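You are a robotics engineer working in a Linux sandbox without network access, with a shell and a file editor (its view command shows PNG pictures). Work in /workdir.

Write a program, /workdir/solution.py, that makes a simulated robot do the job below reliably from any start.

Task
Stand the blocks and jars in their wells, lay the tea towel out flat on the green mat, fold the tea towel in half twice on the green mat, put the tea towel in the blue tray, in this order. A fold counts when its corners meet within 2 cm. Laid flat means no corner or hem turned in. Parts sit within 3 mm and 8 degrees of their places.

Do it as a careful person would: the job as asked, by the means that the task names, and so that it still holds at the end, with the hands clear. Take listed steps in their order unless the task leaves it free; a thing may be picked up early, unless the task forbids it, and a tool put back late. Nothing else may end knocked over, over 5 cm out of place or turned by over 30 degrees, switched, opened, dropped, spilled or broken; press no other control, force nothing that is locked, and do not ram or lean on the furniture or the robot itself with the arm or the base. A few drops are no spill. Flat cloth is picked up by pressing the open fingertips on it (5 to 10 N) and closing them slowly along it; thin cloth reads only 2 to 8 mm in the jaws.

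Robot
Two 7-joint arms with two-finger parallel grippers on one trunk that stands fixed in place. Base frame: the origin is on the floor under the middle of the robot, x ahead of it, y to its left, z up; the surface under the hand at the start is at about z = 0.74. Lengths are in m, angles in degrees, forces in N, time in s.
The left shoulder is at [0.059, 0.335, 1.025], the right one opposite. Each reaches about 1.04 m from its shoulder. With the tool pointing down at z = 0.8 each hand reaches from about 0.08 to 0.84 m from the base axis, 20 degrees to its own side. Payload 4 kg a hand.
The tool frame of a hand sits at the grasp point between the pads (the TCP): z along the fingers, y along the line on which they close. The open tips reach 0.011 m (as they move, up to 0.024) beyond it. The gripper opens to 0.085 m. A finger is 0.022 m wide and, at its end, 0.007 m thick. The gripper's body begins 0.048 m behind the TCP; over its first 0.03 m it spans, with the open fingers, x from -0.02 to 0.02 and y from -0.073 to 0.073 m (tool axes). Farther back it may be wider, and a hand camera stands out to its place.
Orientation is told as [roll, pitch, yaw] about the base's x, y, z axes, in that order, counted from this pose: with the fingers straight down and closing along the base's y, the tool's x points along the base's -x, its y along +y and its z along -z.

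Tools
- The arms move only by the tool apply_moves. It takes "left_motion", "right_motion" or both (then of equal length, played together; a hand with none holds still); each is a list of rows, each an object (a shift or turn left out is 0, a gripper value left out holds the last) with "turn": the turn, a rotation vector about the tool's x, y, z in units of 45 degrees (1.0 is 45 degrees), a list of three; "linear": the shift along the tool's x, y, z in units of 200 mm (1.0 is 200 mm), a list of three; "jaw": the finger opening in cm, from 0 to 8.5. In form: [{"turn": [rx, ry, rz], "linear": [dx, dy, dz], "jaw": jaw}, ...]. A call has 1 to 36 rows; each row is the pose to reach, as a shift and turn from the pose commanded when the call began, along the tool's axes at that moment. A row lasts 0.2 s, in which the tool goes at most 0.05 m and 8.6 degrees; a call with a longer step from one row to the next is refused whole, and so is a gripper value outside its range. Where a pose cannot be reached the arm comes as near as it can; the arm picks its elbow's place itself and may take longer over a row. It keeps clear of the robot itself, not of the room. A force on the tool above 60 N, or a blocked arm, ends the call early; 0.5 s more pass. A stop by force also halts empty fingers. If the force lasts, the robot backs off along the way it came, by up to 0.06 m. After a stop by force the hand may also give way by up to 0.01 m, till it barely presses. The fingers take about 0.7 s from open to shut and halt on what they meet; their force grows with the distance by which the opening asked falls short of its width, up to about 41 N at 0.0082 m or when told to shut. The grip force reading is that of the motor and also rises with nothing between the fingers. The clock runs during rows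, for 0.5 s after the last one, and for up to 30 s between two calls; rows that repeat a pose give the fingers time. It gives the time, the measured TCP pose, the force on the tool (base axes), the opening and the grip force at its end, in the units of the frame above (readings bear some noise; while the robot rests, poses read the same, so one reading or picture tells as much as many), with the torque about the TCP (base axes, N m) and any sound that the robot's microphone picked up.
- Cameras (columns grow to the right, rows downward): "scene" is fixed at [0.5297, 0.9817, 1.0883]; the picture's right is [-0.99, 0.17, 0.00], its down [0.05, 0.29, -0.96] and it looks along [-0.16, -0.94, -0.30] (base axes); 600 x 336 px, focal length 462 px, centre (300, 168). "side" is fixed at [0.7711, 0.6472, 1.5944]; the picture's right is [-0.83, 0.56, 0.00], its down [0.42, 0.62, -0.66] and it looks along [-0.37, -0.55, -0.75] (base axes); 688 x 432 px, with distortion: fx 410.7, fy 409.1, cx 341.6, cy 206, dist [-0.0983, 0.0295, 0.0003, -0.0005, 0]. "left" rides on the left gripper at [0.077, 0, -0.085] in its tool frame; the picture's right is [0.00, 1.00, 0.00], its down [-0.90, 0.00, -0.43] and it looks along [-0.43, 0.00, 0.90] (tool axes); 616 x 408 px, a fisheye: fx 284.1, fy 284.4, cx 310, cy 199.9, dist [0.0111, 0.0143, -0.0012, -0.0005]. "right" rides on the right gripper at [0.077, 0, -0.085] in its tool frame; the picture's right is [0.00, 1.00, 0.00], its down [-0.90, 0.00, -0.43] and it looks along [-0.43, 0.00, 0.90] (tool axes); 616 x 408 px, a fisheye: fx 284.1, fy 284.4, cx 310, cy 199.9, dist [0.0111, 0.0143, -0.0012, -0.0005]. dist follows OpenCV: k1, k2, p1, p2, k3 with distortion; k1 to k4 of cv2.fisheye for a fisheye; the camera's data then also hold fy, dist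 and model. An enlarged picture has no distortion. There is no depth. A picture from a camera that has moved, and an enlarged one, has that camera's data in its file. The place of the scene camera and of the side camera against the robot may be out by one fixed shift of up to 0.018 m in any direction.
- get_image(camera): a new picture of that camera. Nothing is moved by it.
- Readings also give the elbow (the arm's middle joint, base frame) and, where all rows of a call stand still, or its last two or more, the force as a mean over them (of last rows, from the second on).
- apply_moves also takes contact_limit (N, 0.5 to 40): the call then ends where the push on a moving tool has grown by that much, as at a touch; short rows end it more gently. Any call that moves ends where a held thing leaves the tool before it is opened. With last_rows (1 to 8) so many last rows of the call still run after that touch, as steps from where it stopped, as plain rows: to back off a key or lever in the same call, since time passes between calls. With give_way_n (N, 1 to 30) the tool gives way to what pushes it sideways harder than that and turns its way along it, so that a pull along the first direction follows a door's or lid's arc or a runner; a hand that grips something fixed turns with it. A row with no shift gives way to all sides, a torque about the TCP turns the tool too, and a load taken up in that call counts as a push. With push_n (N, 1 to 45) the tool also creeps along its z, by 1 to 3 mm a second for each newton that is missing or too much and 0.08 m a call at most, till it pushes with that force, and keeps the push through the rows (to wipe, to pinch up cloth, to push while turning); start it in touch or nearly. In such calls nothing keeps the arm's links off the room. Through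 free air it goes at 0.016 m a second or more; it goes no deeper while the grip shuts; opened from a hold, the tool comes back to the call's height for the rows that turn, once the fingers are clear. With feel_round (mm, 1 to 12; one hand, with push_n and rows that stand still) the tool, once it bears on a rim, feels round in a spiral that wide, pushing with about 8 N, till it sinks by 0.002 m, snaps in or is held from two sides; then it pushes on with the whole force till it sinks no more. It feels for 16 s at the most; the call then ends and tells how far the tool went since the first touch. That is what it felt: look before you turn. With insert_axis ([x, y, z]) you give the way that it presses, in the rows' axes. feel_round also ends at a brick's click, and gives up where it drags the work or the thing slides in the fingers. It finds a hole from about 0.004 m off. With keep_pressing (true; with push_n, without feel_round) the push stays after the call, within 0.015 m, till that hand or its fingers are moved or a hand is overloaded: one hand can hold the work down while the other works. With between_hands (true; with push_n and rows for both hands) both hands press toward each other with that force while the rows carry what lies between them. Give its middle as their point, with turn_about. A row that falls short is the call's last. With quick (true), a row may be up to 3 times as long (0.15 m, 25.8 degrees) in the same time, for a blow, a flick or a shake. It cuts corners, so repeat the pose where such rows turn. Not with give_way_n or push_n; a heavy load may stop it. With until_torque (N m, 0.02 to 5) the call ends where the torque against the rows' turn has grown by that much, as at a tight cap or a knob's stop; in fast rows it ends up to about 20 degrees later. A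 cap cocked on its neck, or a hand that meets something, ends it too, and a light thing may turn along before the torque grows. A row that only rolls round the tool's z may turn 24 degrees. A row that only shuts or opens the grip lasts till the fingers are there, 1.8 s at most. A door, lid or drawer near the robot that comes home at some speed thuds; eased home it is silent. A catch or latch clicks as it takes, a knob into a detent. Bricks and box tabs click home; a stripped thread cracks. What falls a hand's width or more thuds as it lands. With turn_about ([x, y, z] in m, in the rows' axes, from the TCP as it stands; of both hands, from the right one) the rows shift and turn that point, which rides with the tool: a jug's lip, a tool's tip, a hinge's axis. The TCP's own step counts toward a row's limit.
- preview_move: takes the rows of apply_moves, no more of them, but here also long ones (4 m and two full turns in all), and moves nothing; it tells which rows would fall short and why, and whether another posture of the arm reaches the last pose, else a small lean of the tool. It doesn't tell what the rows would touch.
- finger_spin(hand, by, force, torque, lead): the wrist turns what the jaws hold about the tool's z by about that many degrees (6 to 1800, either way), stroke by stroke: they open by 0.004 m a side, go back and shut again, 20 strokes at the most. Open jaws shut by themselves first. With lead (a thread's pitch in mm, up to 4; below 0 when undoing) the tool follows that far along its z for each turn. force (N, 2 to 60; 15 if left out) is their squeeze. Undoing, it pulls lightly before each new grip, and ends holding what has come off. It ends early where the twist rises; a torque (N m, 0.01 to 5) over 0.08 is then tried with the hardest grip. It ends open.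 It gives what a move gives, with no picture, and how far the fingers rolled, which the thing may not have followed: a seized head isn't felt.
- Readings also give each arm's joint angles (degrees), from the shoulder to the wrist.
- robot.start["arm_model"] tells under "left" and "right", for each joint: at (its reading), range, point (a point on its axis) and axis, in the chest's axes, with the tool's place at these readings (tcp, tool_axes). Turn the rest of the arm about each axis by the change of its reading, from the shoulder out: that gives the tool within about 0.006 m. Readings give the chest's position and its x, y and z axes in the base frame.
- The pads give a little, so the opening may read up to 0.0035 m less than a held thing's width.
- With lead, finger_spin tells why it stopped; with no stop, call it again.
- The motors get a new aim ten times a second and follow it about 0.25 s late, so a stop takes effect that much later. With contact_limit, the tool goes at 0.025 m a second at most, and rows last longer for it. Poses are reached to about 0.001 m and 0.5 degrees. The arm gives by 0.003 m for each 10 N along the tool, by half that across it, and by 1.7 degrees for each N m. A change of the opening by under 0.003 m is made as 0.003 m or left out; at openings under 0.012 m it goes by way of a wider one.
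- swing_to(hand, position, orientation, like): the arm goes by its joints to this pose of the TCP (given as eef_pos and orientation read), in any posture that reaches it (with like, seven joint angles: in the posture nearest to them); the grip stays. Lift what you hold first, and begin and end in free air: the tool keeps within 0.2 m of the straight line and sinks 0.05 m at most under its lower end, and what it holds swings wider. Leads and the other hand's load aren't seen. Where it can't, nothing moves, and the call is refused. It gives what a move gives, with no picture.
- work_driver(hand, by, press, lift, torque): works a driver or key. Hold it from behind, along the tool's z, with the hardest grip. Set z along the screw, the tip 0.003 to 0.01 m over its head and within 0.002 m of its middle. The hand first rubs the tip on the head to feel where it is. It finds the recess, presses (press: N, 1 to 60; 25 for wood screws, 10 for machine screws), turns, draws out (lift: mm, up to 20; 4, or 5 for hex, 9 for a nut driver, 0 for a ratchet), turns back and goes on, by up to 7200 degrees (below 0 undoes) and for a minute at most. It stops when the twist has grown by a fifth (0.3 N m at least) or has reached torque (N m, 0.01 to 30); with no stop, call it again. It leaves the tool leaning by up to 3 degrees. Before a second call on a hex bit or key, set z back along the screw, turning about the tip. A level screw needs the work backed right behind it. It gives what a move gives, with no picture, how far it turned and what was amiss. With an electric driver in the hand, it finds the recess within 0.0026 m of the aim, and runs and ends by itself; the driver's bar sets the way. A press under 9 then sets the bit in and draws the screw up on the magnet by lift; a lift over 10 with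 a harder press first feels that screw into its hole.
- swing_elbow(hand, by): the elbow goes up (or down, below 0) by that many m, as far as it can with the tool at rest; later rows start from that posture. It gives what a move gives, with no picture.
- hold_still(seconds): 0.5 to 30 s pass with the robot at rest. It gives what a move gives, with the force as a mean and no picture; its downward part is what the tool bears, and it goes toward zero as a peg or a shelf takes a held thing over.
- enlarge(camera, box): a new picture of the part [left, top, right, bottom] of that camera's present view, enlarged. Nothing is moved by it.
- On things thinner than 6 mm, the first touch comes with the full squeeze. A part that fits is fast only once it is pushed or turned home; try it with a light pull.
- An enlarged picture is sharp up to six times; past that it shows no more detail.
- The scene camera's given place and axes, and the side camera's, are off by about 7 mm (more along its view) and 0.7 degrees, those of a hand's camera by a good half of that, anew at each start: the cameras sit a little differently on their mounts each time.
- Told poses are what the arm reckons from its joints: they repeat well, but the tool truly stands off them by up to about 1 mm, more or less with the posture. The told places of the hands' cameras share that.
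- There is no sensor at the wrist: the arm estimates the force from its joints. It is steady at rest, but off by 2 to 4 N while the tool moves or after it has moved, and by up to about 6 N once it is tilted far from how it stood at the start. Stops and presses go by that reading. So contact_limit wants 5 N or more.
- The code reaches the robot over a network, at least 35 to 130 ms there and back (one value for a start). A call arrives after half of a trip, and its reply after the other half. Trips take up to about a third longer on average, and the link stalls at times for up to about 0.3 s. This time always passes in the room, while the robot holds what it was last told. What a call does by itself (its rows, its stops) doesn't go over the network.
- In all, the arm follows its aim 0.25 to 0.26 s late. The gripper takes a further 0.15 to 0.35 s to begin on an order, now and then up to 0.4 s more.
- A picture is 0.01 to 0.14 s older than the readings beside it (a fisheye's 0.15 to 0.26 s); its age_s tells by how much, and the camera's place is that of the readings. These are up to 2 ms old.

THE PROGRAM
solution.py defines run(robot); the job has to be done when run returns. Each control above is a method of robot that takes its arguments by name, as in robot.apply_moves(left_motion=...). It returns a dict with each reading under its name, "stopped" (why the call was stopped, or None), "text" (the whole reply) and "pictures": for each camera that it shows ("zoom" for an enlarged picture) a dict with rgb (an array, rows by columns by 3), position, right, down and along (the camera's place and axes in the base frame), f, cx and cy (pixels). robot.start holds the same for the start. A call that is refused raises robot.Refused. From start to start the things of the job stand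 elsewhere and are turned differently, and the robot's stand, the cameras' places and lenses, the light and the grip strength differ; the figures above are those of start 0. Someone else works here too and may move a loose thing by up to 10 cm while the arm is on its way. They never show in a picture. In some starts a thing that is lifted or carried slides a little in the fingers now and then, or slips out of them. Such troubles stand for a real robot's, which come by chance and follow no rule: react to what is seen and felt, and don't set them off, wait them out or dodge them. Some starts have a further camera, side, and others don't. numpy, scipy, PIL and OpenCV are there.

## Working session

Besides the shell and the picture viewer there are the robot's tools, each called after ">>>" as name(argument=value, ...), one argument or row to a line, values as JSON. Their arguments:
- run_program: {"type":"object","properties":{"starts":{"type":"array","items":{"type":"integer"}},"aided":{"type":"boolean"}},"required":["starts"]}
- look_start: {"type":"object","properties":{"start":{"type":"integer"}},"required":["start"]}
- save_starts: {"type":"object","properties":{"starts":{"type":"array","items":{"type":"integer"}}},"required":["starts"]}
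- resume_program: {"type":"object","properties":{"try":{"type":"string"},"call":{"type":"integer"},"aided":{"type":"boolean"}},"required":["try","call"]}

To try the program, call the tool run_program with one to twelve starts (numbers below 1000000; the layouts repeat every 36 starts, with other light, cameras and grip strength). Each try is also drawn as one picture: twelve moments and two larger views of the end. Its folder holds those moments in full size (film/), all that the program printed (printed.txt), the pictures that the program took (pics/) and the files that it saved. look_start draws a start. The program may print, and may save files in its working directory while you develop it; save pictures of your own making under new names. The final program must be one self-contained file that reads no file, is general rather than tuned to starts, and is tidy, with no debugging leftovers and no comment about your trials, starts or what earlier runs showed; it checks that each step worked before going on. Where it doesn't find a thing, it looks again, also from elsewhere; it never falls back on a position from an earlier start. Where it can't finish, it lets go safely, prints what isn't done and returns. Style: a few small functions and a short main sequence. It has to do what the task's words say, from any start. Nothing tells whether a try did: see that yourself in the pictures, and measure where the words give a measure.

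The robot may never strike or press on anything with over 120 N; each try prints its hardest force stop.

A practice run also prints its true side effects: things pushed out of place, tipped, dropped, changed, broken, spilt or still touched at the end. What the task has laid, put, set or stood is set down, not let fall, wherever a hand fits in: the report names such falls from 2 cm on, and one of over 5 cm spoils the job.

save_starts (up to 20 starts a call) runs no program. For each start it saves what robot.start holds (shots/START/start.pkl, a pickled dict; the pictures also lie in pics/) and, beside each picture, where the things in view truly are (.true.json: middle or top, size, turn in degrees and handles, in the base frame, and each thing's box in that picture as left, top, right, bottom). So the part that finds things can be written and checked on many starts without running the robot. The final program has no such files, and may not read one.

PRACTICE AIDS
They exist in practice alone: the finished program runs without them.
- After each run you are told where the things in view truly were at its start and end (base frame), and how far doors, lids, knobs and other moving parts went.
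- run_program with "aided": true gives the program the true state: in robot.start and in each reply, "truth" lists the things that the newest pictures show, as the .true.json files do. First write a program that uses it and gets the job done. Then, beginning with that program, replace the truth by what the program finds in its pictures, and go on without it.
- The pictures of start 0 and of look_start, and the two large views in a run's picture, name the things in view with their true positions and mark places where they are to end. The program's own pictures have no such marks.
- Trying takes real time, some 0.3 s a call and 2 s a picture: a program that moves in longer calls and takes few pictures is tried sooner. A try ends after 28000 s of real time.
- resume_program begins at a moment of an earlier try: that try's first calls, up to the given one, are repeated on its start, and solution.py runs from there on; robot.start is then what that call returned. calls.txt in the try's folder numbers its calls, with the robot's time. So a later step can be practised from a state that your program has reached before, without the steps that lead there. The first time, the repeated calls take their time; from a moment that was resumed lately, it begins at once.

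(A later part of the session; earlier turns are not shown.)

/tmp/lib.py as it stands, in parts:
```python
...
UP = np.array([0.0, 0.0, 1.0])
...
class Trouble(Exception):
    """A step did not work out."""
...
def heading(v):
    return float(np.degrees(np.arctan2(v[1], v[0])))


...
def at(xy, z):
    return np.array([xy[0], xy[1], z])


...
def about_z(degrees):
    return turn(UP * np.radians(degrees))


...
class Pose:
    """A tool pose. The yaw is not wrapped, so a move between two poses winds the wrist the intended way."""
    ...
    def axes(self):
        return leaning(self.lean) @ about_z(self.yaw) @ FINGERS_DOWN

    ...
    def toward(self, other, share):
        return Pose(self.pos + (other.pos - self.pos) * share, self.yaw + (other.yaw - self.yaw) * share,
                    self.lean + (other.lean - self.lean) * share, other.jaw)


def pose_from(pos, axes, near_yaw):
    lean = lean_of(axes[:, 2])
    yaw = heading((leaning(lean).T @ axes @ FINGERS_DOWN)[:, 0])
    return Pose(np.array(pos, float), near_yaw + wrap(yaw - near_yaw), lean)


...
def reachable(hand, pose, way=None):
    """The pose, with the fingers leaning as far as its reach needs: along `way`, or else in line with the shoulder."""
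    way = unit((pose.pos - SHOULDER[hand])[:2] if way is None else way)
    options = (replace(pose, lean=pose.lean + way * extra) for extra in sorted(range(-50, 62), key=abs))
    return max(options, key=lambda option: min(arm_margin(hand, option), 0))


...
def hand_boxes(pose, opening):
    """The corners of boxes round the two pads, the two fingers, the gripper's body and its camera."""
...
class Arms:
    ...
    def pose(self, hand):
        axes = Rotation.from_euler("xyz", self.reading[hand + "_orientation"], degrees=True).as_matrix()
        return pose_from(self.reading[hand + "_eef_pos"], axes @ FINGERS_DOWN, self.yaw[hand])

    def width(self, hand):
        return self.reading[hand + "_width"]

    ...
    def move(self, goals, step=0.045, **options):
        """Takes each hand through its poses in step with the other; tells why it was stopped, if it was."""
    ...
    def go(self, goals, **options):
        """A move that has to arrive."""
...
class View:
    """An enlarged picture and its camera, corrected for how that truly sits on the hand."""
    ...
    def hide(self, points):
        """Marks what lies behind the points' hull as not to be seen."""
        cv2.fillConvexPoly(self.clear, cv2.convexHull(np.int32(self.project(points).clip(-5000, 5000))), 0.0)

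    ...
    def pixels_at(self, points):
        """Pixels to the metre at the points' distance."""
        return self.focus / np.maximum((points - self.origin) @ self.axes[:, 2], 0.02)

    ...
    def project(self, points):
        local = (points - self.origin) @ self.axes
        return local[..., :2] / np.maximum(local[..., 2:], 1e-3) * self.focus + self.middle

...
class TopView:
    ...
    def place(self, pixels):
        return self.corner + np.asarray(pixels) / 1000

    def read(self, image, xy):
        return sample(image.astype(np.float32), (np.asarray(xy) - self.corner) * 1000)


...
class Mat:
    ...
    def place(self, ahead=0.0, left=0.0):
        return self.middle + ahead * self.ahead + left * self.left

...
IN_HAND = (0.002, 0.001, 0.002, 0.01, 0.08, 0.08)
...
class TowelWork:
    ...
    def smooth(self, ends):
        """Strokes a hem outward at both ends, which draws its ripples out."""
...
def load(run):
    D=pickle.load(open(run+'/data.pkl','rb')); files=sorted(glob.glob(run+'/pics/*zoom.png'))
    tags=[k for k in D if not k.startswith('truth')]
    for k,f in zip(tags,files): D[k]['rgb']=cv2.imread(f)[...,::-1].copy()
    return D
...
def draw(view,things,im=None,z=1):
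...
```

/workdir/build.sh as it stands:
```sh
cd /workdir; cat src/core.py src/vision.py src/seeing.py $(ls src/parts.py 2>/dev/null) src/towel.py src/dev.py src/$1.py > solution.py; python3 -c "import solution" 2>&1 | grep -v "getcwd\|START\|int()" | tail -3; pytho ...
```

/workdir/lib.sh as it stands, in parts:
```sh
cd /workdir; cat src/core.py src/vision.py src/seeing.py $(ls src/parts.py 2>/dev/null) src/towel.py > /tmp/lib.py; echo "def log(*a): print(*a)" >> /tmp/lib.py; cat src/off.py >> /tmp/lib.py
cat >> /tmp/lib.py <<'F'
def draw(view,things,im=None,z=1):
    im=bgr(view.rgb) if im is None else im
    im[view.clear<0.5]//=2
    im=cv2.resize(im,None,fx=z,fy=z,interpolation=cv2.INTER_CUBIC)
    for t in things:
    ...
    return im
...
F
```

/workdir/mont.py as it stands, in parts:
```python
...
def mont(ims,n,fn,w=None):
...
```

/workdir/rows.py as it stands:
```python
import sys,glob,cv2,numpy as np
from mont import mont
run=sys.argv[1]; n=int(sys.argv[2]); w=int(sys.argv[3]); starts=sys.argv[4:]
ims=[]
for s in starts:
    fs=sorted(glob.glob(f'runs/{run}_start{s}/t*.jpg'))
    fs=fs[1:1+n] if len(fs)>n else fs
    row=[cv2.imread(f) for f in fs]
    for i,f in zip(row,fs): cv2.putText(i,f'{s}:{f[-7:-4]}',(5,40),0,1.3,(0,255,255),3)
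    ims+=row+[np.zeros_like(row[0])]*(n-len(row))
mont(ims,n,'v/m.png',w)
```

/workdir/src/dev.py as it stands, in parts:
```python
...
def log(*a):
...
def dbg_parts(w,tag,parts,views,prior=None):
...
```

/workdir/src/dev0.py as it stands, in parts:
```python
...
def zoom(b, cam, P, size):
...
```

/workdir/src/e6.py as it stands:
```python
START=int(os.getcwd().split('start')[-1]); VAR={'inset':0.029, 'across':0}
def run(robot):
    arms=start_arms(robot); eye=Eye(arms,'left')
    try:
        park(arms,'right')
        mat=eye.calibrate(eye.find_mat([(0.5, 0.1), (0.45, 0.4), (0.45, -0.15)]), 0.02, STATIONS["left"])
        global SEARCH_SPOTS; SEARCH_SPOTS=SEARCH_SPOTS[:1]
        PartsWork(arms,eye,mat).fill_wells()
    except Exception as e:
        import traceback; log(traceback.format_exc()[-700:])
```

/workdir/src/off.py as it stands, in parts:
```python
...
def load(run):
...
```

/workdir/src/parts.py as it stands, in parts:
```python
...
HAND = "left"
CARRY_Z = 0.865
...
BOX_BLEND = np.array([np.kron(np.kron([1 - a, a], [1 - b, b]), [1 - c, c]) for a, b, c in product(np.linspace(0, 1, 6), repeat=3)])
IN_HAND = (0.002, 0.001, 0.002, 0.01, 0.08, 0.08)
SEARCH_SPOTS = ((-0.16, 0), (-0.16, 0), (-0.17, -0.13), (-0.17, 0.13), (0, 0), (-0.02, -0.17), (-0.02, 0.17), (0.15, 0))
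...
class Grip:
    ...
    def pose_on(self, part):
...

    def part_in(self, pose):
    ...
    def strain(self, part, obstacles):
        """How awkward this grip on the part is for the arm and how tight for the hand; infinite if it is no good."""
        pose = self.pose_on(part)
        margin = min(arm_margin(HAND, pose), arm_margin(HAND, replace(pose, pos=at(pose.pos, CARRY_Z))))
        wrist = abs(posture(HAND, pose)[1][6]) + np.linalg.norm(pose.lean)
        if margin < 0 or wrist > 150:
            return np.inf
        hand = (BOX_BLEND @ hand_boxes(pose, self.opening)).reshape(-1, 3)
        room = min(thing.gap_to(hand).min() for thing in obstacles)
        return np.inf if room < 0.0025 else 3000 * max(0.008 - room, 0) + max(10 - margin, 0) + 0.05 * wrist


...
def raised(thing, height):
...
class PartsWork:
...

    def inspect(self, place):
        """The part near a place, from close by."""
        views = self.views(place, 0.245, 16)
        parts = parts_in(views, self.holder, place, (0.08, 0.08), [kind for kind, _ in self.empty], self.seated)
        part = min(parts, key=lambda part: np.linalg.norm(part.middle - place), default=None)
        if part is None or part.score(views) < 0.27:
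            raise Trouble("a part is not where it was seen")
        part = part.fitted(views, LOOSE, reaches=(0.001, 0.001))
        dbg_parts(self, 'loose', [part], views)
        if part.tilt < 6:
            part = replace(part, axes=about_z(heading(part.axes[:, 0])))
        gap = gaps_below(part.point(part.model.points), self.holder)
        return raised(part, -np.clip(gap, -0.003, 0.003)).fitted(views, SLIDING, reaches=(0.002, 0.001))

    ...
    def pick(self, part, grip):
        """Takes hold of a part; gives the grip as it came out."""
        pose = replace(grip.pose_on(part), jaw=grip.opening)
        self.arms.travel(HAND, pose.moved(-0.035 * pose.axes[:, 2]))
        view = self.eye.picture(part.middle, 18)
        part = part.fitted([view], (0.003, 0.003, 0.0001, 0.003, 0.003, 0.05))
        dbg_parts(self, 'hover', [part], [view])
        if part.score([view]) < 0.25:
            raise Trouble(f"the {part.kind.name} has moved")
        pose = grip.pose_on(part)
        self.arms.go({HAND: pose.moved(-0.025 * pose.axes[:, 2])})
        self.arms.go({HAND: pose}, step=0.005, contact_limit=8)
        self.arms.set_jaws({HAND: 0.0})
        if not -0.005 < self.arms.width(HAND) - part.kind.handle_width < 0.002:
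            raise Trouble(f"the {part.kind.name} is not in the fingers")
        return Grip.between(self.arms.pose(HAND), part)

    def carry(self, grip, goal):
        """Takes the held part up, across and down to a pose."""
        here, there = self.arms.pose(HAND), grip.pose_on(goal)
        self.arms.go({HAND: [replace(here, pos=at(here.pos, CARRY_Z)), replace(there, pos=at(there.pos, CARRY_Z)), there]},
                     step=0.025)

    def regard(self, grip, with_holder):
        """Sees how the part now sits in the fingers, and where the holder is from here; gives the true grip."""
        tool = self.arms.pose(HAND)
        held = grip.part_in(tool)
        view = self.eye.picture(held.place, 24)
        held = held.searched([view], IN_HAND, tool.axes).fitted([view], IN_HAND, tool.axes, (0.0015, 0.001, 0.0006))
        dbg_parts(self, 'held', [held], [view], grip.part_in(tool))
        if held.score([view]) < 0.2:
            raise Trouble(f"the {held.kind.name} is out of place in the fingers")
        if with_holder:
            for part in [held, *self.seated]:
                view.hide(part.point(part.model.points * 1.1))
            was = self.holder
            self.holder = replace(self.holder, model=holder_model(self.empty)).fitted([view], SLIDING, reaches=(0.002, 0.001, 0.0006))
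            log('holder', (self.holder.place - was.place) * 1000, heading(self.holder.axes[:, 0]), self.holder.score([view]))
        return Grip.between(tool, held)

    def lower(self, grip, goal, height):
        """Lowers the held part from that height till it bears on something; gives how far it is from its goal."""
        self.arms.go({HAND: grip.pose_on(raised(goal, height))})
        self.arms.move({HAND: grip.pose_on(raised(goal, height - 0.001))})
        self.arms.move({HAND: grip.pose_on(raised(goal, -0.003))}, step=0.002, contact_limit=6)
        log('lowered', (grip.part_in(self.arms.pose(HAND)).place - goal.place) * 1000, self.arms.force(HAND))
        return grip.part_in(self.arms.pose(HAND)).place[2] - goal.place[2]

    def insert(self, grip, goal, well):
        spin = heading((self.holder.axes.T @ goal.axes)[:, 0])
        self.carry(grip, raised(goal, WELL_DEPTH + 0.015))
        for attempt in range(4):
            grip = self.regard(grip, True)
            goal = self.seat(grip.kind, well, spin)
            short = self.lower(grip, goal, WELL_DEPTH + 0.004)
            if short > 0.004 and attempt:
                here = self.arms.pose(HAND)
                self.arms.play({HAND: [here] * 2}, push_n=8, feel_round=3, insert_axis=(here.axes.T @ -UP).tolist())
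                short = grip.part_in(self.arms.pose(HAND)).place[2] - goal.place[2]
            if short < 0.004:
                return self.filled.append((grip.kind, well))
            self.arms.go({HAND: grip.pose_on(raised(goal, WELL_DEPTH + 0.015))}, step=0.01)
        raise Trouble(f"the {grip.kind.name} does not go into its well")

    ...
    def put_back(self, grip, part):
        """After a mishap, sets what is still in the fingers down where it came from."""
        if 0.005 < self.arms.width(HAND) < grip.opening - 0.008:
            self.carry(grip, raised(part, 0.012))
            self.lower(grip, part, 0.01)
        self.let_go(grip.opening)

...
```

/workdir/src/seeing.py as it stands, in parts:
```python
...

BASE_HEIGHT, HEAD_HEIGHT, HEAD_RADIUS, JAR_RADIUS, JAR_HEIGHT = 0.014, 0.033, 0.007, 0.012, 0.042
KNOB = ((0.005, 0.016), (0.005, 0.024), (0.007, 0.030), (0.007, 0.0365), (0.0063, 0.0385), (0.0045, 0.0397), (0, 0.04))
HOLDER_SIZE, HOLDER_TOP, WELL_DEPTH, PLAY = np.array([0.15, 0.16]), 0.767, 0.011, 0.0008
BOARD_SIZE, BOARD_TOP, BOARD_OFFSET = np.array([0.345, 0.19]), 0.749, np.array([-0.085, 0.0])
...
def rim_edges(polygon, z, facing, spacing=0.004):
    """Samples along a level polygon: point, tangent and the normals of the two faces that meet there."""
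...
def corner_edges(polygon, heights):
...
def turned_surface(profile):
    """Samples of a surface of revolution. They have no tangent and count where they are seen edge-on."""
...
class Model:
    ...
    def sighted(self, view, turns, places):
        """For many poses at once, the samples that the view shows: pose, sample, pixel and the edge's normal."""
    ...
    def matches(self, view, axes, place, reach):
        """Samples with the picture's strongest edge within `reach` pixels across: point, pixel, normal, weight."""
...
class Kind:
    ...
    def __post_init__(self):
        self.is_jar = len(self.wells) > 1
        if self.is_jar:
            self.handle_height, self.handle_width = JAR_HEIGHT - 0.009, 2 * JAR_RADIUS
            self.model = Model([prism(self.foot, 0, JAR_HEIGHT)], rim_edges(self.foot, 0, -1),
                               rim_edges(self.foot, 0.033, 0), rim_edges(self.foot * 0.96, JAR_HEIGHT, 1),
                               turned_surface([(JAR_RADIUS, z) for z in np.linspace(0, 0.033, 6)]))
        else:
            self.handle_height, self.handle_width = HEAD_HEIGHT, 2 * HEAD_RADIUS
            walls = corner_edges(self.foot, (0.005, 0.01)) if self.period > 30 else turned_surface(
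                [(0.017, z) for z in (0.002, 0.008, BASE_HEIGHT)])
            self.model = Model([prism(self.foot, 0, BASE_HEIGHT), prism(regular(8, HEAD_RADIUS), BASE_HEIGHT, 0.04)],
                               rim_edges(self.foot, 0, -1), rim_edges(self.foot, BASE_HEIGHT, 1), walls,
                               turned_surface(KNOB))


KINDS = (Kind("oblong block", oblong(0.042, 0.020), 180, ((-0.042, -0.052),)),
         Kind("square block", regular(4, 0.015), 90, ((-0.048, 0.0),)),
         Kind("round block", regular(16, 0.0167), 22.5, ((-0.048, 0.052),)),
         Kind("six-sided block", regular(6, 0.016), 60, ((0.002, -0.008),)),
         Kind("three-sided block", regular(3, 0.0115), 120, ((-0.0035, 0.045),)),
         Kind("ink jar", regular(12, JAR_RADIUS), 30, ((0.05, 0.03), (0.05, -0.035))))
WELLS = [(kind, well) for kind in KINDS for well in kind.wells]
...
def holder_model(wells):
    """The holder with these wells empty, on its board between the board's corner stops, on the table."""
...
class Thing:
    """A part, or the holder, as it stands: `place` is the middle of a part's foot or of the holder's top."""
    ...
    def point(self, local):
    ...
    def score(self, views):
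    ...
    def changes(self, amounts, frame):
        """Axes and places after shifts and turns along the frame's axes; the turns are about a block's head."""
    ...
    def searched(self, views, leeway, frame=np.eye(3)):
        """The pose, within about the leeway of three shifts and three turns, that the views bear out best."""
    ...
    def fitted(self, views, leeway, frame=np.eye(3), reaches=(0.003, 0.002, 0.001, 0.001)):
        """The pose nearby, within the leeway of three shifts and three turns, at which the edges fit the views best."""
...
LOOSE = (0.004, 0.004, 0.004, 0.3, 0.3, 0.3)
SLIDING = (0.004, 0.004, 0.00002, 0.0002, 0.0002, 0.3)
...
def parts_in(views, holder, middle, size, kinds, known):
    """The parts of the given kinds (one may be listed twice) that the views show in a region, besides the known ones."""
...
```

View /workdir/v/m.png

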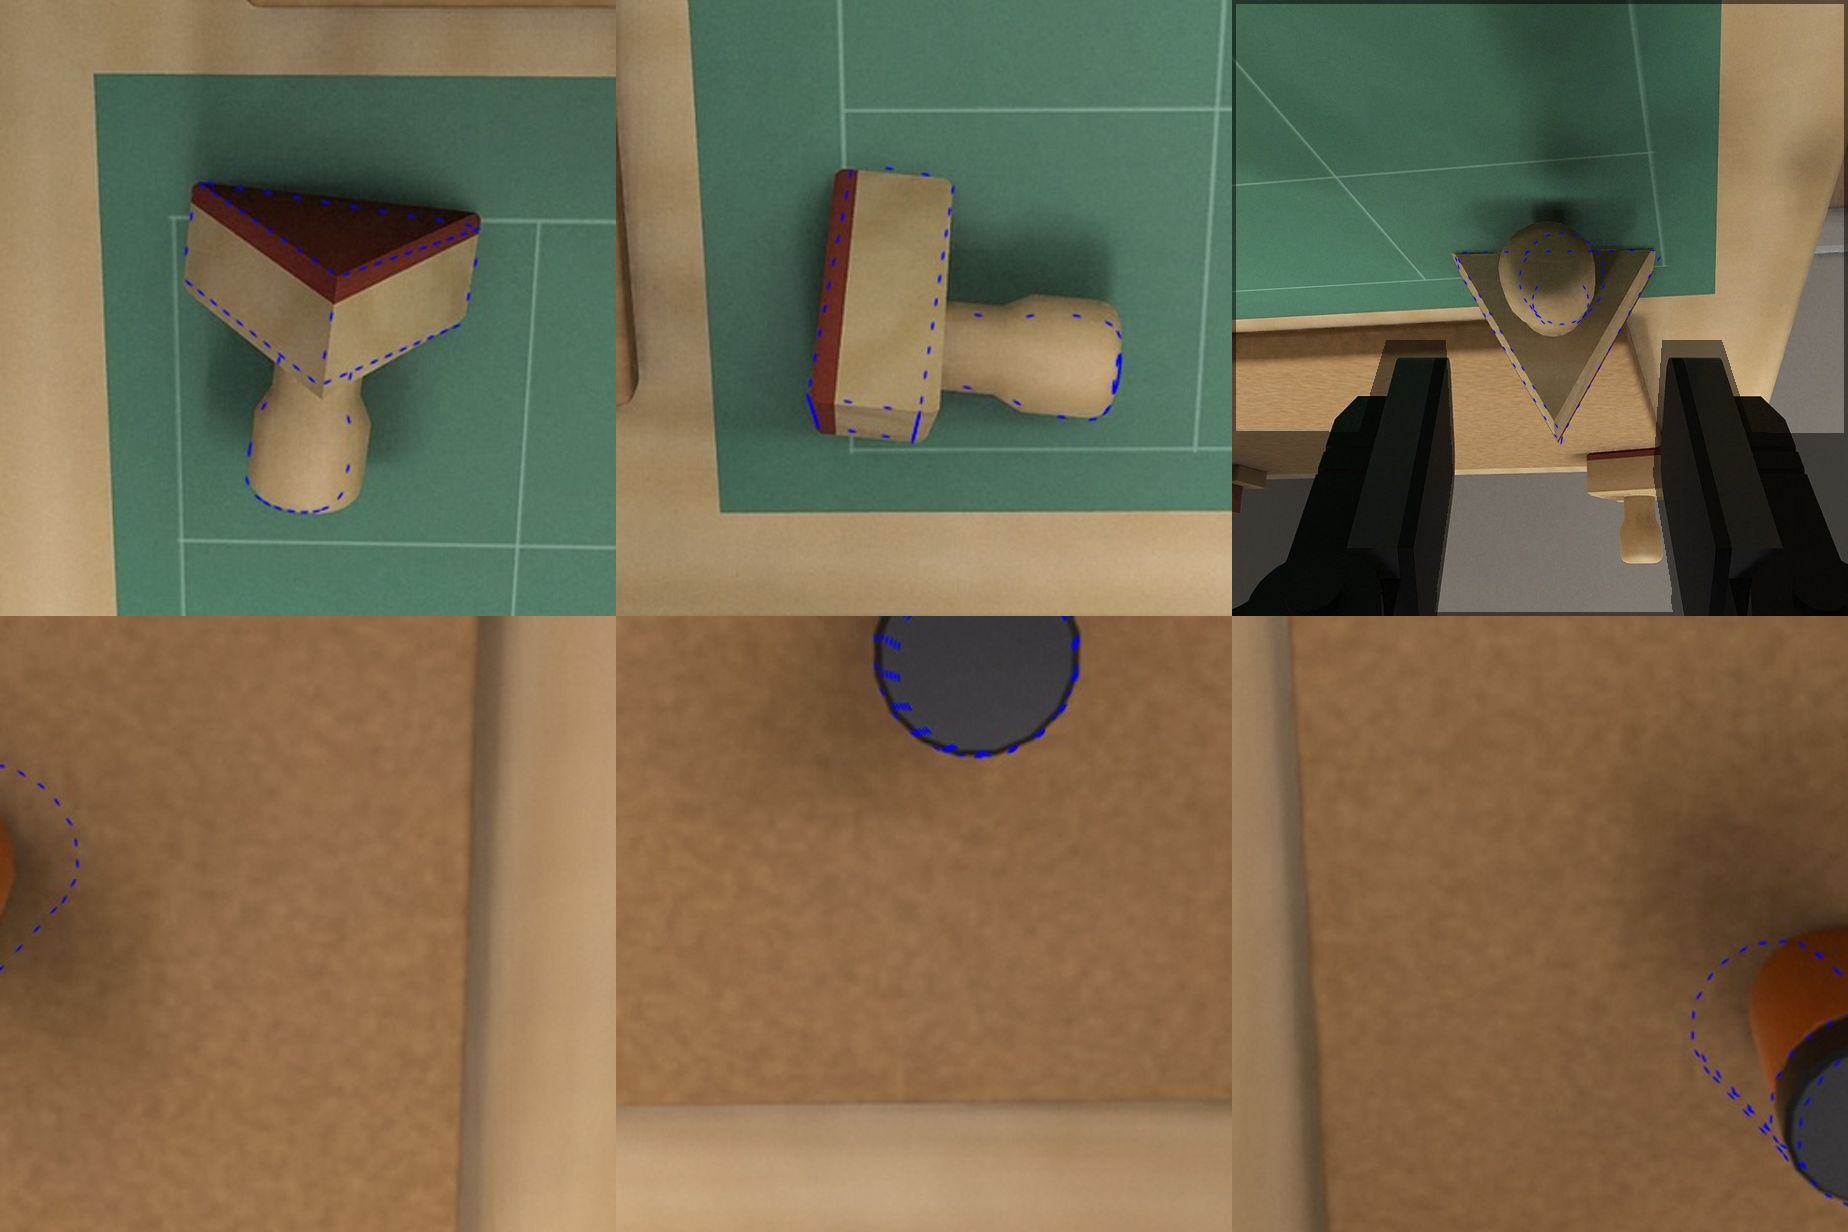

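```bash
cd /workdir; ls runs/020_start5/pics | sed -n '7,16p' | tr '\n' ' '; cat >> src/off.py <<'F'
def dbg(f):
    d=pickle.load(open(f,'rb')); run=f.rsplit('/',1)[0]
    if run not in _P: _P[run]=[(x,np.array(json.load(open(x))['position'])) for x in sorted(glob.glob(run+'/pics/*zoom.json'))]
    V=[]; tool=Pose(**d['tool'])
    for (p,) in d['views']:
        x=min(_P[run],key=lambda e:np.linalg.norm(e[1]-p['position'])+1e-4*abs(json.load(open(e[0]))['cx']-p['cx']) if np.linalg.norm(e[1]-p['position'])<0.001 else 9)[0]
        p=dict(p,rgb=cv2.imread(x[:-5]+'.png')[...,::-1].copy())
        A=np.column_stack([p[k] for k in ('right','down','along')])@np.array([[0,-.9,-.43],[1,0,0],[0,-.43,.9]]).T
        t=pose_from(p['position']-A@[0.077,0,-0.085],A,0) if len(d['views'])>1 else tool
        V.append(View(p,d['mount'],d['gain'],hand_boxes(t,d['width'])[:4]))
    K={k.name:k for k in KINDS}
    d.update(views=V,tool=tool,parts=[Thing(K[n].model,a,p,K[n]) for n,a,p in d['parts']],holder=Thing(holder_model(WELLS),*d['holder']))
    return d
_P={}
F
python3 - <<'F'
s=open('/workdir/src/seeing.py').read()
a=s.index('BASE_HEIGHT, HEAD_HEIGHT'); b=s.index('HOLDER_SIZE, HOLDER_TOP')
s=s[:a]+'''RUBBER, BASE_HEIGHT, HEAD_HEIGHT, HEAD_RADIUS = 0.003, 0.016, 0.033, 0.008
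KNOB = ((0.006, 0.018), (0.006, 0.024), (0.008, 0.028), (0.008, 0.0325), (0.008, 0.037), (0.0072, 0.039), (0.005, 0.04))
JAR_RADIUS, LID_HEIGHT, JAR_HEIGHT = 0.012, 0.033, 0.042
'''+s[b:]
s=s.replace("rim_edges(self.foot, 0, -1), rim_edges(self.foot, BASE_HEIGHT, 1), walls,\n                               turned_surface(KNOB))","rim_edges(self.foot, 0, -1), rim_edges(self.foot, RUBBER, 0),\n                               rim_edges(self.foot, BASE_HEIGHT, 1), walls, turned_surface(KNOB))")
s=s.replace("rim_edges(self.foot, 0.033, 0)","rim_edges(self.foot, LID_HEIGHT, 0)").replace("np.linspace(0, 0.033, 6)","np.linspace(0, LID_HEIGHT, 6)")
s=s.replace("corner_edges(self.foot, (0.005, 0.01))","corner_edges(self.foot, (0.007, 0.012))")
open('/workdir/src/seeing.py','w').write(s)
F
bash lib.sh; cat > /tmp/b.py <<'F'
import sys; sys.path[:0]=['/workdir','/tmp']
from lib import *
from collections import defaultdict
R=defaultdict(list)
for f in sorted(glob.glob('runs/020_start*/p*_loose.pkl')):
    d=dbg(f); p=d['parts'][0]; V=d['views']
    q=min(d['truth'],key=lambda t:np.linalg.norm(t['centre']-p.middle))
    if q['tilt']==0: p=replace(p,axes=about_z(heading(p.axes[:,0])),place=at(p.place,BOARD_TOP)); p=p.fitted(V,SLIDING)
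    p=p.fitted(V,LOOSE,reaches=(0.0015,0.001,0.0007))
    print(f[9:-10],p.kind.name[:5],'tilt %.1f/%d dz %.1f sc %.2f'%(p.tilt,q['tilt'],(p.place[2]-BOARD_TOP)*1000,p.score(V)),end=' ; ')
    for v in V:
        _,idx,px,n=p.model.sighted(v,p.axes[None],p.place[None])
        pts,m,n,w=p.model.matches(v,p.axes,p.place,0.0012*v.pixels_at(p.place))
        # outward offset (mm) for each group of samples
        for i,a,b,nn,ww,pt in zip(idx,px,m,n,w,pts):
            if ww<0.5: continue
            rad=p.model.normals[i,0]; g=(v.project(p.point(pt+1e-3*rad))-a)@nn; h=(v.project(p.point(pt+1e-3*UP))-a)@nn
            key=(p.kind.name[:5] if pt[2]<0.0165 or p.kind.is_jar else 'knob',round(pt[2]*1000,1),bool(p.model.smooth[i]))
            R[key].append((g,h,(b-a)@nn))
print()
for k in sorted(R):
    A=np.array(R[k]); 
    if len(A)<25: continue
    x=least_squares(lambda x:np.r_[A[:,:2]@x-A[:,2],x*0.5],[0,0],loss='cauchy',f_scale=0.7).x; print(k,len(A),'dr %.2f dz %.2f'%tuple(x))
F
python3 /tmp/b.py
```

```text
000_side.json 000_side.png 005_zoom.json 005_zoom.png 007_zoom.json 007_zoom.png 010_zoom.json 010_zoom.png 013_zoom.json 013_zoom.png start0/p042 round tilt 0.6/0 dz -0.5 sc 0.53 ; start0/p063 oblon tilt 0.9/0 dz -0.5 sc 0.51 ; start0/p084 six-s tilt 0.6/0 dz -0.9 sc 0.52 ; start0/p105 ink j tilt 1.4/0 dz 0.4 sc 0.62 ; start0/p133 squar tilt 1.2/0 dz -1.0 sc 0.51 ; start0/p161 three tilt 0.3/0 dz -0.5 sc 0.53 ; start0/p183 ink j tilt 1.4/0 dz 0.0 sc 0.14 ; start0/p213 round tilt 0.3/0 dz -0.5 sc 0.54 ; start0/p234 oblon tilt 0.9/0 dz -0.6 sc 0.52 ; start0/p262 six-s tilt 0.7/0 dz -0.7 sc 0.51 ; start1/p042 round tilt 0.5/0 dz -0.6 sc 0.48 ; start1/p063 ink j tilt 0.9/0 dz -0.6 sc 0.55 ; start1/p091 six-s tilt 20.4/21 dz -4.2 sc 0.40 ; start1/p113 oblon tilt 0.6/0 dz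 -0.6 sc 0.47 ; start1/p140 ink j tilt 0.6/0 dz -0.3 sc 0.53 ; start1/p162 three tilt 0.8/0 dz 0.1 sc 0.42 ; start1/p176 squar tilt 33.8/34 dz -2.1 sc 0.43 ; start1/p205 round tilt 0.6/0 dz -0.9 sc 0.43 ; start1/p227 three tilt 0.5/0 dz -0.8 sc 0.42 ; start1/p254 squar tilt 27.7/30 dz -3.2 sc 0.42 ; start21/p042 six-s tilt 1.0/0 dz -1.3 sc 0.43 ; start21/p064 oblon tilt 2.2/0 dz -1.3 sc 0.27 ; start21/p086 round tilt 0.7/0 dz -1.0 sc 0.46 ; start21/p114 squar tilt 1.2/0 dz -1.1 sc 0.50 ; start21/p135 three tilt 18.1/18 dz -3.1 sc 0.52 ; start21/p149 ink j tilt 0.7/0 dz -0.8 sc 0.54 ; start21/p173 ink j tilt 88.9/90 dz 1.4 sc 0.51 ; start21/p195 ink j tilt 0.6/0 dz -0.9 sc 0.53 ; start21/p225 squar tilt 0.6/0 dz -1.2 sc 0.50 ; start5/p042 ink j tilt 1.3/0 dz -0.5 sc 0.54 ; start5/p064 round tilt 1.2/0 dz -1.0 sc 0.44 ; start5/p092 oblon tilt 1.0/0 dz -1.1 sc 0.46 ; start5/p119 six-s tilt 0.7/0 dz -0.7 sc 0.46 ; start5/p141 ink j tilt 1.3/0 dz -0.6 sc 0.54 ; start5/p163 squar tilt 0.9/0 dz -1.1 sc 0.45 ; start5/p186 three tilt 89.9/90 dz 1.5 sc 0.62 ; start5/p217 squar tilt 0.8/0 dz -0.6 sc 0.47 ; start5/p247 three tilt 90.0/90 dz 1.8 sc 0.59 ; 
('ink j', np.float64(0.0), False) 244 dr -0.25 dz 0.30
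('ink j', np.float64(3.3), True) 136 dr 0.01 dz 0.10
('ink j', np.float64(9.9), True) 133 dr -0.03 dz -0.32
('ink j', np.float64(16.5), True) 123 dr 0.01 dz -0.00
('ink j', np.float64(23.1), True) 118 dr -0.08 dz -1.54
('ink j', np.float64(29.7), True) 127 dr -0.25 dz 3.05
('ink j', np.float64(33.0), False) 240 dr -0.28 dz -0.48
('ink j', np.float64(42.0), False) 558 dr 0.05 dz -0.34
('knob', np.float64(21.0), True) 187 dr 0.68 dz 0.94
('knob', np.float64(26.0), True) 123 dr 0.68 dz 1.36
('knob', np.float64(30.2), True) 442 dr 0.06 dz -0.08
('knob', np.float64(34.8), True) 458 dr 0.09 dz -1.32
('knob', np.float64(38.0), True) 547 dr 0.21 dz -0.14
('knob', np.float64(39.5), True) 40 dr 4.53 dz -4.56
('oblon', np.float64(0.0), False) 143 dr -0.95 dz -2.11
('oblon', np.float64(3.0), False) 143 dr -0.79 dz -2.45
('oblon', np.float64(7.0), False) 27 dr 0.03 dz -0.00
('oblon', np.float64(12.0), False) 27 dr -0.07 dz -0.00
('oblon', np.float64(16.0), False) 390 dr 0.11 dz -0.63
('round', np.float64(0.0), False) 228 dr -0.07 dz 0.47
('round', np.float64(3.0), False) 228 dr 0.10 dz 0.32
('round', np.float64(5.0), True) 99 dr 0.11 dz 0.79
('round', np.float64(12.0), True) 105 dr -0.05 dz 3.26
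('round', np.float64(16.0), False) 524 dr 0.14 dz -0.81
('six-s', np.float64(0.0), False) 158 dr -0.23 dz 0.23
('six-s', np.float64(3.0), False) 160 dr -0.06 dz -0.27
('six-s', np.float64(7.0), False) 36 dr 0.24 dz 0.00
('six-s', np.float64(12.0), False) 35 dr -0.05 dz -0.00
('six-s', np.float64(16.0), False) 408 dr 0.14 dz -0.59
('squar', np.float64(0.0), False) 219 dr 0.06 dz 1.07
('squar', np.float64(3.0), False) 222 dr -0.02 dz 0.05
('squar', np.float64(7.0), False) 46 dr 0.13 dz 0.00
('squar', np.float64(12.0), False) 41 dr 0.12 dz 0.00
('squar', np.float64(16.0), False) 561 dr 0.09 dz -0.51
('three', np.float64(0.0), False) 265 dr -0.14 dz -0.09
('three', np.float64(3.0), False) 250 dr 0.15 dz -0.02
('three', np.float64(7.0), False) 38 dr -0.04 dz -0.00
('three', np.float64(12.0), False) 39 dr -0.03 dz -0.00
('three', np.float64(16.0), False) 439 dr -0.16 dz -0.02
```

```bash
cd /workdir; sed -i 's/= 0.003, 0.016, 0.033, 0.008/= 0.0028, 0.015, 0.032, 0.008/; s/^KNOB = .*/KNOB = ((0.0062, 0.017), (0.0062, 0.023), (0.008, 0.027), (0.008, 0.032), (0.008, 0.037), (0.0072, 0.039), (0.005, 0.04))/; s/= 0.012, 0.033, 0.042/= 0.012, 0.0325, 0.042/' src/seeing.py; bash lib.sh; python3 /tmp/b.py | tail -n +2 | sed 's/np.float64//' | awk '$0 !~ /7.0\)|12.0\)/' | paste - - | cut -c1-130; cat > /tmp/c.py <<'F'
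import sys; sys.path[:0]=['/workdir','/tmp']
from lib import *
ims=[]
for f in sorted(glob.glob('runs/020_start*/p*_held.pkl')):
    d=dbg(f); p=d['parts'][0]; V=d['views']; tool=d['tool']
    q=min(d['truth'],key=lambda t:np.linalg.norm(t['centre']-p.middle))
    p=p.searched(V,IN_HAND,tool.axes).fitted(V,(0.01,0.001,0.01,0.01,0.3,0.3),tool.axes,(0.0015,0.001,0.0006))
    c=p.point([0.0057*(p.kind.period==120),0,0.021 if p.kind.is_jar else 0.02])
    print(f[9:-9],p.kind.name[:5],'tilt %.1f/%d'%(p.tilt,q['tilt']),(tool.axes.T@(c-q['centre'])*1000).round(1),'y %.1f'%(tool.axes.T@(p.point(UP*0.032)-tool.pos)*1000)[1],'sc %.2f'%p.score(V),end=' ')
    V[0].hide(p.point(p.model.points*1.1)); h=d['holder']
    for k in range(2):
        g=Thing(h.model,*h.changes(np.array([0.0012,0.001,0,0,0,0.004])*(2*k-1),np.eye(3))).searched(V,(0.0012,0.0012,0,0,0,0.008)).fitted(V,SLIDING,reaches=(0.0008,0.0005))
        print('| %.1f %.1f %.2f sc %.2f'%(*((g.place[:2]*1000+[2,5]+25)%50-25),heading(g.axes[:,0]),g.score(V)),end=' ')
    print()
    if 'start0' in f: ims.append(draw(V[0],[p,g]))
mont([ims[i] for i in (2,4,6,8)],2,'v/m.png')
F
python3 /tmp/c.py
```

```text
('ink j', (0.0), False) 249 dr -0.19 dz 0.45	('ink j', (3.3), True) 136 dr 0.04 dz -0.11
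('ink j', (9.8), True) 131 dr -0.01 dz -0.24	('ink j', (16.2), True) 127 dr -0.01 dz -0.79
('ink j', (22.8), True) 123 dr -0.04 dz -1.27	('ink j', (29.2), True) 132 dr -0.30 dz 2.37
('ink j', (32.5), False) 238 dr -0.28 dz -0.59	('ink j', (42.0), False) 559 dr -0.13 dz -0.08
('knob', (20.0), True) 214 dr 0.56 dz 2.19	('knob', (25.0), True) 182 dr 0.88 dz 2.56
('knob', (29.5), True) 436 dr 0.07 dz 0.03	('knob', (34.5), True) 453 dr 0.11 dz -1.22
('knob', (38.0), True) 546 dr 0.21 dz -0.32	('knob', (39.5), True) 42 dr 0.46 dz -0.44
('oblon', (0.0), False) 133 dr -0.12 dz 0.12	('oblon', (2.8), False) 132 dr -0.09 dz -0.25
('oblon', (15.0), False) 393 dr 0.08 dz -0.23	('round', (0.0), False) 228 dr -0.12 dz -0.08
('round', (2.8), False) 228 dr 0.11 dz 0.30	('round', (5.0), True) 99 dr 0.12 dz 0.21
('round', (11.5), True) 107 dr -0.05 dz 3.57	('round', (15.0), False) 523 dr 0.12 dz -0.25
('six-s', (0.0), False) 160 dr -0.42 dz -0.69	('six-s', (2.8), False) 160 dr -0.05 dz -0.38
('six-s', (15.0), False) 410 dr 0.15 dz -0.21	('squar', (0.0), False) 215 dr 0.11 dz 0.86
('squar', (2.8), False) 215 dr -0.01 dz -0.15	('squar', (15.0), False) 567 dr 0.09 dz -0.10
('three', (0.0), False) 264 dr -0.33 dz -0.28	('three', (2.8), False) 250 dr 0.07 dz -0.06
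('three', (15.0), False) 430 dr -0.31 dz 0.74	
start0/p113 ink j tilt 1.8/0 [-2.1 -0.   1.9] y 0.3 sc 0.53 | -1.3 -0.9 -0.07 sc 0.46 | -1.3 -0.9 -0.07 sc 0.46 
start0/p118 ink j tilt 0.4/2 [-0.9 -0.1  0.1] y 0.0 sc 0.53 | -0.1 0.3 0.02 sc 0.61 | -0.1 0.3 0.02 sc 0.61 
start0/p141 squar tilt 0.8/0 [ 0.3 -0.5 -0.8] y 0.5 sc 0.42 | -1.4 -1.4 0.11 sc 0.55 | -1.4 -1.4 0.15 sc 0.54 
start0/p146 squar tilt 0.9/4 [-2.  -1.   1.1] y -0.8 sc 0.39 | -1.2 -0.3 -0.08 sc 0.73 | -1.2 -0.3 -0.08 sc 0.73 
start0/p169 three tilt 0.4/0 [-2.8  0.6  0.9] y 0.8 sc 0.40 | -0.4 -0.8 -0.02 sc 0.47 | -0.4 -0.8 -0.09 sc 0.47 
start0/p191 ink j tilt 14.3/14 [-3.3 -0.3  2.8] y -0.2 sc 0.56 | -0.5 -0.6 0.23 sc 0.53 | -0.5 -0.6 0.23 sc 0.53 
start0/p242 oblon tilt 0.4/1 [-7.5  0.2 -0.8] y -0.1 sc 0.35 | 0.6 -0.2 -0.05 sc 0.46 | 0.6 -0.2 -0.05 sc 0.46 
start0/p247 oblon tilt 2.3/3 [-2.7  0.8  1.8] y 1.1 sc 0.29 | 0.7 -0.4 0.07 sc 0.54 | 0.7 -0.4 0.06 sc 0.54 
start0/p270 six-s tilt 1.0/0 [ 0.1  0.2 -1.3] y -0.0 sc 0.45 | 0.2 -0.1 -0.11 sc 0.37 | 0.2 -0.1 -0.12 sc 0.37 
start1/p071 ink j tilt 1.6/0 [-2.3  0.2  3.3] y -1.0 sc 0.47 | -0.3 0.1 -0.18 sc 0.56 | -0.3 0.1 -0.17 sc 0.56 
start1/p076 ink j tilt 0.5/2 [-0.7 -0.1  1.5] y -0.7 sc 0.49 | 0.3 -0.0 -0.13 sc 0.63 | 0.3 -0.0 -0.14 sc 0.63 
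start1/p099 six-s tilt 0.3/1 [ 0.7  0.5 -0.8] y -0.9 sc 0.35 | 0.4 0.6 -0.29 sc 0.53 | 0.4 0.6 -0.29 sc 0.53 
start1/p121 oblon tilt 0.6/0 [ 0.2 -0.6 -1. ] y -1.0 sc 0.40 | 0.0 0.2 -0.02 sc 0.60 | 0.0 0.2 -0.02 sc 0.60 
start1/p126 oblon tilt 1.4/2 [ 1.1  0.1 -1.8] y -0.8 sc 0.41 | 0.4 0.7 0.05 sc 0.59 | 0.4 0.7 0.04 sc 0.59 
start1/p148 ink j tilt 0.7/0 [-1.3 -0.4  1.8] y -0.7 sc 0.48 | 0.1 0.3 0.25 sc 0.48 | 0.2 0.7 -0.12 sc 0.49 
start1/p213 round tilt 1.6/1 [ 1.1 -0.  -1.5] y -0.6 sc 0.38 | 0.1 -0.2 -0.42 sc 0.50 | 0.1 -0.2 -0.44 sc 0.50 
start1/p235 three tilt 2.4/1 [ 7.9 -3.8  1.1] y -0.7 sc 0.38 | 1.0 0.1 -0.03 sc 0.44 | 1.1 0.1 -0.03 sc 0.44 
start1/p240 three tilt 3.8/1 [ 5.1 -3.6  4.6] y -1.1 sc 0.43 | 0.6 0.4 0.03 sc 0.45 | 0.6 0.4 0.04 sc 0.45 
start1/p262 squar tilt 1.2/1 [-0.  -0.5 -0.6] y -0.4 sc 0.41 | 0.8 0.1 -0.37 sc 0.42 | 0.8 0.1 -0.36 sc 0.42 
start21/p050 six-s tilt 0.9/1 [-1.1 -1.4  1.8] y -0.8 sc 0.32 | 0.3 -0.0 -0.04 sc 0.63 | 0.3 -0.0 -0.03 sc 0.63 
start21/p072 oblon tilt 3.7/7 [ 0.8  2.2 -1.9] y 2.1 sc 0.32 | 0.7 0.4 0.17 sc 0.58 | 0.7 0.4 0.17 sc 0.58 
start21/p094 round tilt 1.0/0 [ 0.6 -0.1 -1.6] y 0.6 sc 0.38 | 0.4 -0.5 -0.50 sc 0.48 | 0.4 -0.5 -0.50 sc 0.48 
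start21/p099 round tilt 0.5/1 [ 0.8  0.4 -0.7] y 0.6 sc 0.37 | 0.2 -0.2 -0.47 sc 0.59 | 0.2 -0.2 -0.47 sc 0.59 
start21/p157 ink j tilt 2.0/0 [-0.1 -0.2  0.3] y 0.2 sc 0.46 | -0.1 -1.1 -0.04 sc 0.54 | -0.1 -1.1 -0.04 sc 0.54 
start21/p181 ink j tilt 3.5/3 [-2.3  0.8  2.8] y 0.5 sc 0.44 | -0.8 -1.5 -0.10 sc 0.58 | -0.8 -1.5 -0.12 sc 0.58 
start21/p203 ink j tilt 1.6/0 [-0.6 -0.1 -0.3] y 0.3 sc 0.46 | 0.5 -0.4 -0.15 sc 0.47 | 0.5 -0.4 -0.15 sc 0.47 
start21/p233 squar tilt 1.3/0 [ 0.4 -0.3 -1.2] y 0.1 sc 0.42 | 0.4 -0.3 -0.29 sc 0.51 | 0.4 -0.3 -0.28 sc 0.51 
start21/p238 squar tilt 3.9/3 [ 0.9 -0.2 -1.5] y 0.1 sc 0.41 | 0.8 -0.4 -0.30 sc 0.50 | 0.8 -0.4 -0.30 sc 0.50 
start5/p050 ink j tilt 1.6/1 [-1.   1.3  1.7] y 0.7 sc 0.55 | 0.2 -0.7 0.08 sc 0.56 | 0.2 -0.7 0.09 sc 0.56 
start5/p072 round tilt 1.0/1 [ 0.2  0.4 -0.7] y 0.9 sc 0.38 | 0.7 -0.8 -0.25 sc 0.62 | 0.6 -0.8 -0.25 sc 0.62 
start5/p077 round tilt 2.9/3 [ 0.9  1.2 -1. ] y 0.9 sc 0.38 | 1.0 -0.6 -0.22 sc 0.60 | 1.0 -0.6 -0.21 sc 0.60 
start5/p100 oblon tilt 0.8/0 [ 0.8  0.7 -1.2] y 0.8 sc 0.38 | -2.7 0.2 0.06 sc 0.54 | -2.7 0.2 0.05 sc 0.54 
start5/p105 oblon tilt 11.2/3 [ 1.7 -0.7 -2.7] y -1.5 sc 0.36 | -1.8 0.0 -0.02 sc 0.48 | -1.8 0.0 -0.04 sc 0.48 
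start5/p127 six-s tilt 1.3/1 [ 1.2  1.6 -1.3] y 0.6 sc 0.38 | -1.9 0.5 -0.07 sc 0.50 | -1.9 0.5 -0.07 sc 0.50 
start5/p149 ink j tilt 0.6/0 [-1.7  0.6  2.5] y 0.5 sc 0.51 | -2.5 0.1 0.00 sc 0.43 | -2.5 0.1 0.00 sc 0.43 
start5/p225 squar tilt 1.3/0 [ 0.8  1.3 -0. ] y 0.9 sc 0.41 | -0.8 0.3 0.06 sc 0.50 | -0.8 0.3 0.06 sc 0.50 
start5/p230 squar tilt 3.2/4 [ 0.5  0.9 -1.4] y 0.8 sc 0.41 | -1.5 0.2 0.08 sc 0.50 | -1.5 0.2 0.08 sc 0.50 
```

```bash
cd /workdir; python3 - <<'F'
s=open('src/seeing.py').read()
s=s.replace("((0.0062, 0.017), (0.0062, 0.023), (0.008, 0.027),","((0.0063, 0.017), (0.0063, 0.0225), (0.008, 0.0265),")
open('src/seeing.py','w').write(s)
s=open('src/parts.py').read()
s=s.replace("for thing in obstacles)\n        return np.inf if room","for thing in [part, *obstacles])\n        return np.inf if room")
s=s.replace("3000 * max(0.008 - room, 0)","3000 * max(0.006 - room, 0)")
a=s.index("    def inspect"); b=s.index("        part = part.fitted(views, LOOSE")
s=s[:a]+'''    def inspect(self, place):
        """The part near a place, from close by."""
        for _ in range(2):
            views = self.views(place, 0.245, 16)
            parts = parts_in(views, self.holder, place, (0.09, 0.09), [kind for kind, _ in self.empty], self.seated)
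            part = min(parts, key=lambda part: np.linalg.norm(part.middle - place), default=None)
            if part is None or np.linalg.norm(part.middle - place) < 0.02:
                break
            place = part.middle
        if part is None or part.score(views) < 0.28:
            dbg_parts(self, 'none', parts, views)
            raise Trouble("a part is not where it was seen")
'''+s[b:]
s=s.replace("if part.tilt < 6:","if part.tilt < 4:")
s=s.replace("(0.003, 0.003, 0.0001, 0.003, 0.003, 0.05))","(0.001, 0.001, 0.0002, 0.002, 0.002, 0.03), reaches=(0.002, 0.001))")
s=s.replace('''        self.arms.go({HAND: [replace(here, pos=at(here.pos, CARRY_Z)), replace(there, pos=at(there.pos, CARRY_Z)), there]},
                     step=0.025)
''','''        across = [here.toward(there, share) for share in np.linspace(0, 1, 5)]
        self.arms.go({HAND: [reachable(HAND, replace(pose, pos=at(pose.pos, CARRY_Z))) for pose in across] + [there]}, step=0.025)
''')
s=s.replace("IN_HAND = (0.002, 0.001, 0.002, 0.01, 0.08, 0.08)","FIRM, SLIPPED = (0.001, 0.001, 0.0001, 0.002, 0.003, 0.05), (0.003, 0.001, 0.003, 0.01, 0.12, 0.1)")
s=s.replace('''        held = held.searched([view], IN_HAND, tool.axes).fitted([view], IN_HAND, tool.axes, (0.0015, 0.001, 0.0006))
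''','''        firm, slipped = (held.searched([view], leeway, tool.axes).fitted([view], leeway, tool.axes, (0.001, 0.0006))
                         for leeway in (FIRM, SLIPPED))
        log('firm/slipped', firm.score([view]), slipped.score([view]))
        held = slipped if slipped.score([view]) > firm.score([view]) + 0.04 else firm
''')
s=s.replace('''        self.arms.go({HAND: grip.pose_on(raised(goal, height))})
        self.arms.move({HAND: grip.pose_on(raised(goal, height - 0.001))})
        self.arms.move({HAND: grip.pose_on(raised(goal, -0.003))}, step=0.002, contact_limit=6)
''','''        self.arms.go({HAND: grip.pose_on(raised(goal, height + 0.005))})
        self.arms.go({HAND: grip.pose_on(raised(goal, height))})
        self.arms.move({HAND: grip.pose_on(raised(goal, -0.003))}, step=0.0015, contact_limit=6)
''')
s=s.replace('''        for attempt in range(4):
''','''        for _ in range(3):
''').replace("if short > 0.004 and attempt:","if short > 0.003:").replace("if short < 0.004:","log('felt', (grip.part_in(self.arms.pose(HAND)).place - goal.place) * 1000)\n            if short < 0.003:")
s=s.replace("self.lower(grip, goal, WELL_DEPTH + 0.004)","self.lower(grip, goal, WELL_DEPTH + 0.003)")
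s=s.replace("if not -0.005 < self.arms.width(HAND) - part.kind.handle_width < 0.002:","if abs(self.arms.width(HAND) - part.kind.handle_width) > 0.003:")
s=s.replace("if 0.005 < self.arms.width(HAND) < grip.opening - 0.008:","if self.arms.width(HAND) > 0.005 and self.arms.reading[HAND + \"_grip_force\"] > 10:")
open('src/parts.py','w').write(s)
s=open('src/e6.py').read()
s=s.replace("SEARCH_SPOTS[:1]","SEARCH_SPOTS[:3]")
open('src/e6.py','w').write(s)
F
python3 - <<'F'
import re,glob
for s in (0,1,5,21):
    L=open(f'/workdir/runs/020_start{s}/log.txt').read()
    print(s,re.findall(r' w(0.0[12]\d\d) g(4\d|3\d|2\d)',L)[::6])
F
python3 rows.py 019 5 330 0 2 4 ; ls runs | grep 019
```

```text
0 [('0.0160', '42'), ('0.0160', '40'), ('0.0160', '41'), ('0.0235', '41'), ('0.0235', '41'), ('0.0155', '41'), ('0.0155', '40'), ('0.0155', '41'), ('0.0240', '41'), ('0.0160', '40'), ('0.0155', '40'), ('0.0155', '40'), ('0.0155', '40')]
1 [('0.0160', '26'), ('0.0239', '26'), ('0.0239', '25'), ('0.0155', '26'), ('0.0155', '26'), ('0.0155', '26'), ('0.0237', '26'), ('0.0160', '26'), ('0.0155', '26'), ('0.0155', '25'), ('0.0155', '26'), ('0.0155', '25')]
5 [('0.0236', '31'), ('0.0156', '32'), ('0.0156', '32'), ('0.0156', '31'), ('0.0156', '32'), ('0.0156', '32'), ('0.0236', '32'), ('0.0160', '32'), ('0.0148', '31'), ('0.0156', '32'), ('0.0156', '32'), ('0.0151', '32')]
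21 [('0.0155', '31'), ('0.0155', '31'), ('0.0155', '30'), ('0.0155', '30'), ('0.0160', '31'), ('0.0235', '30'), ('0.0235', '31'), ('0.0235', '31'), ('0.0155', '31'), ('0.0155', '30')]
019_start0
019_start1
019_start2
019_start21
019_start22
019_start3
019_start4
019_start5
```

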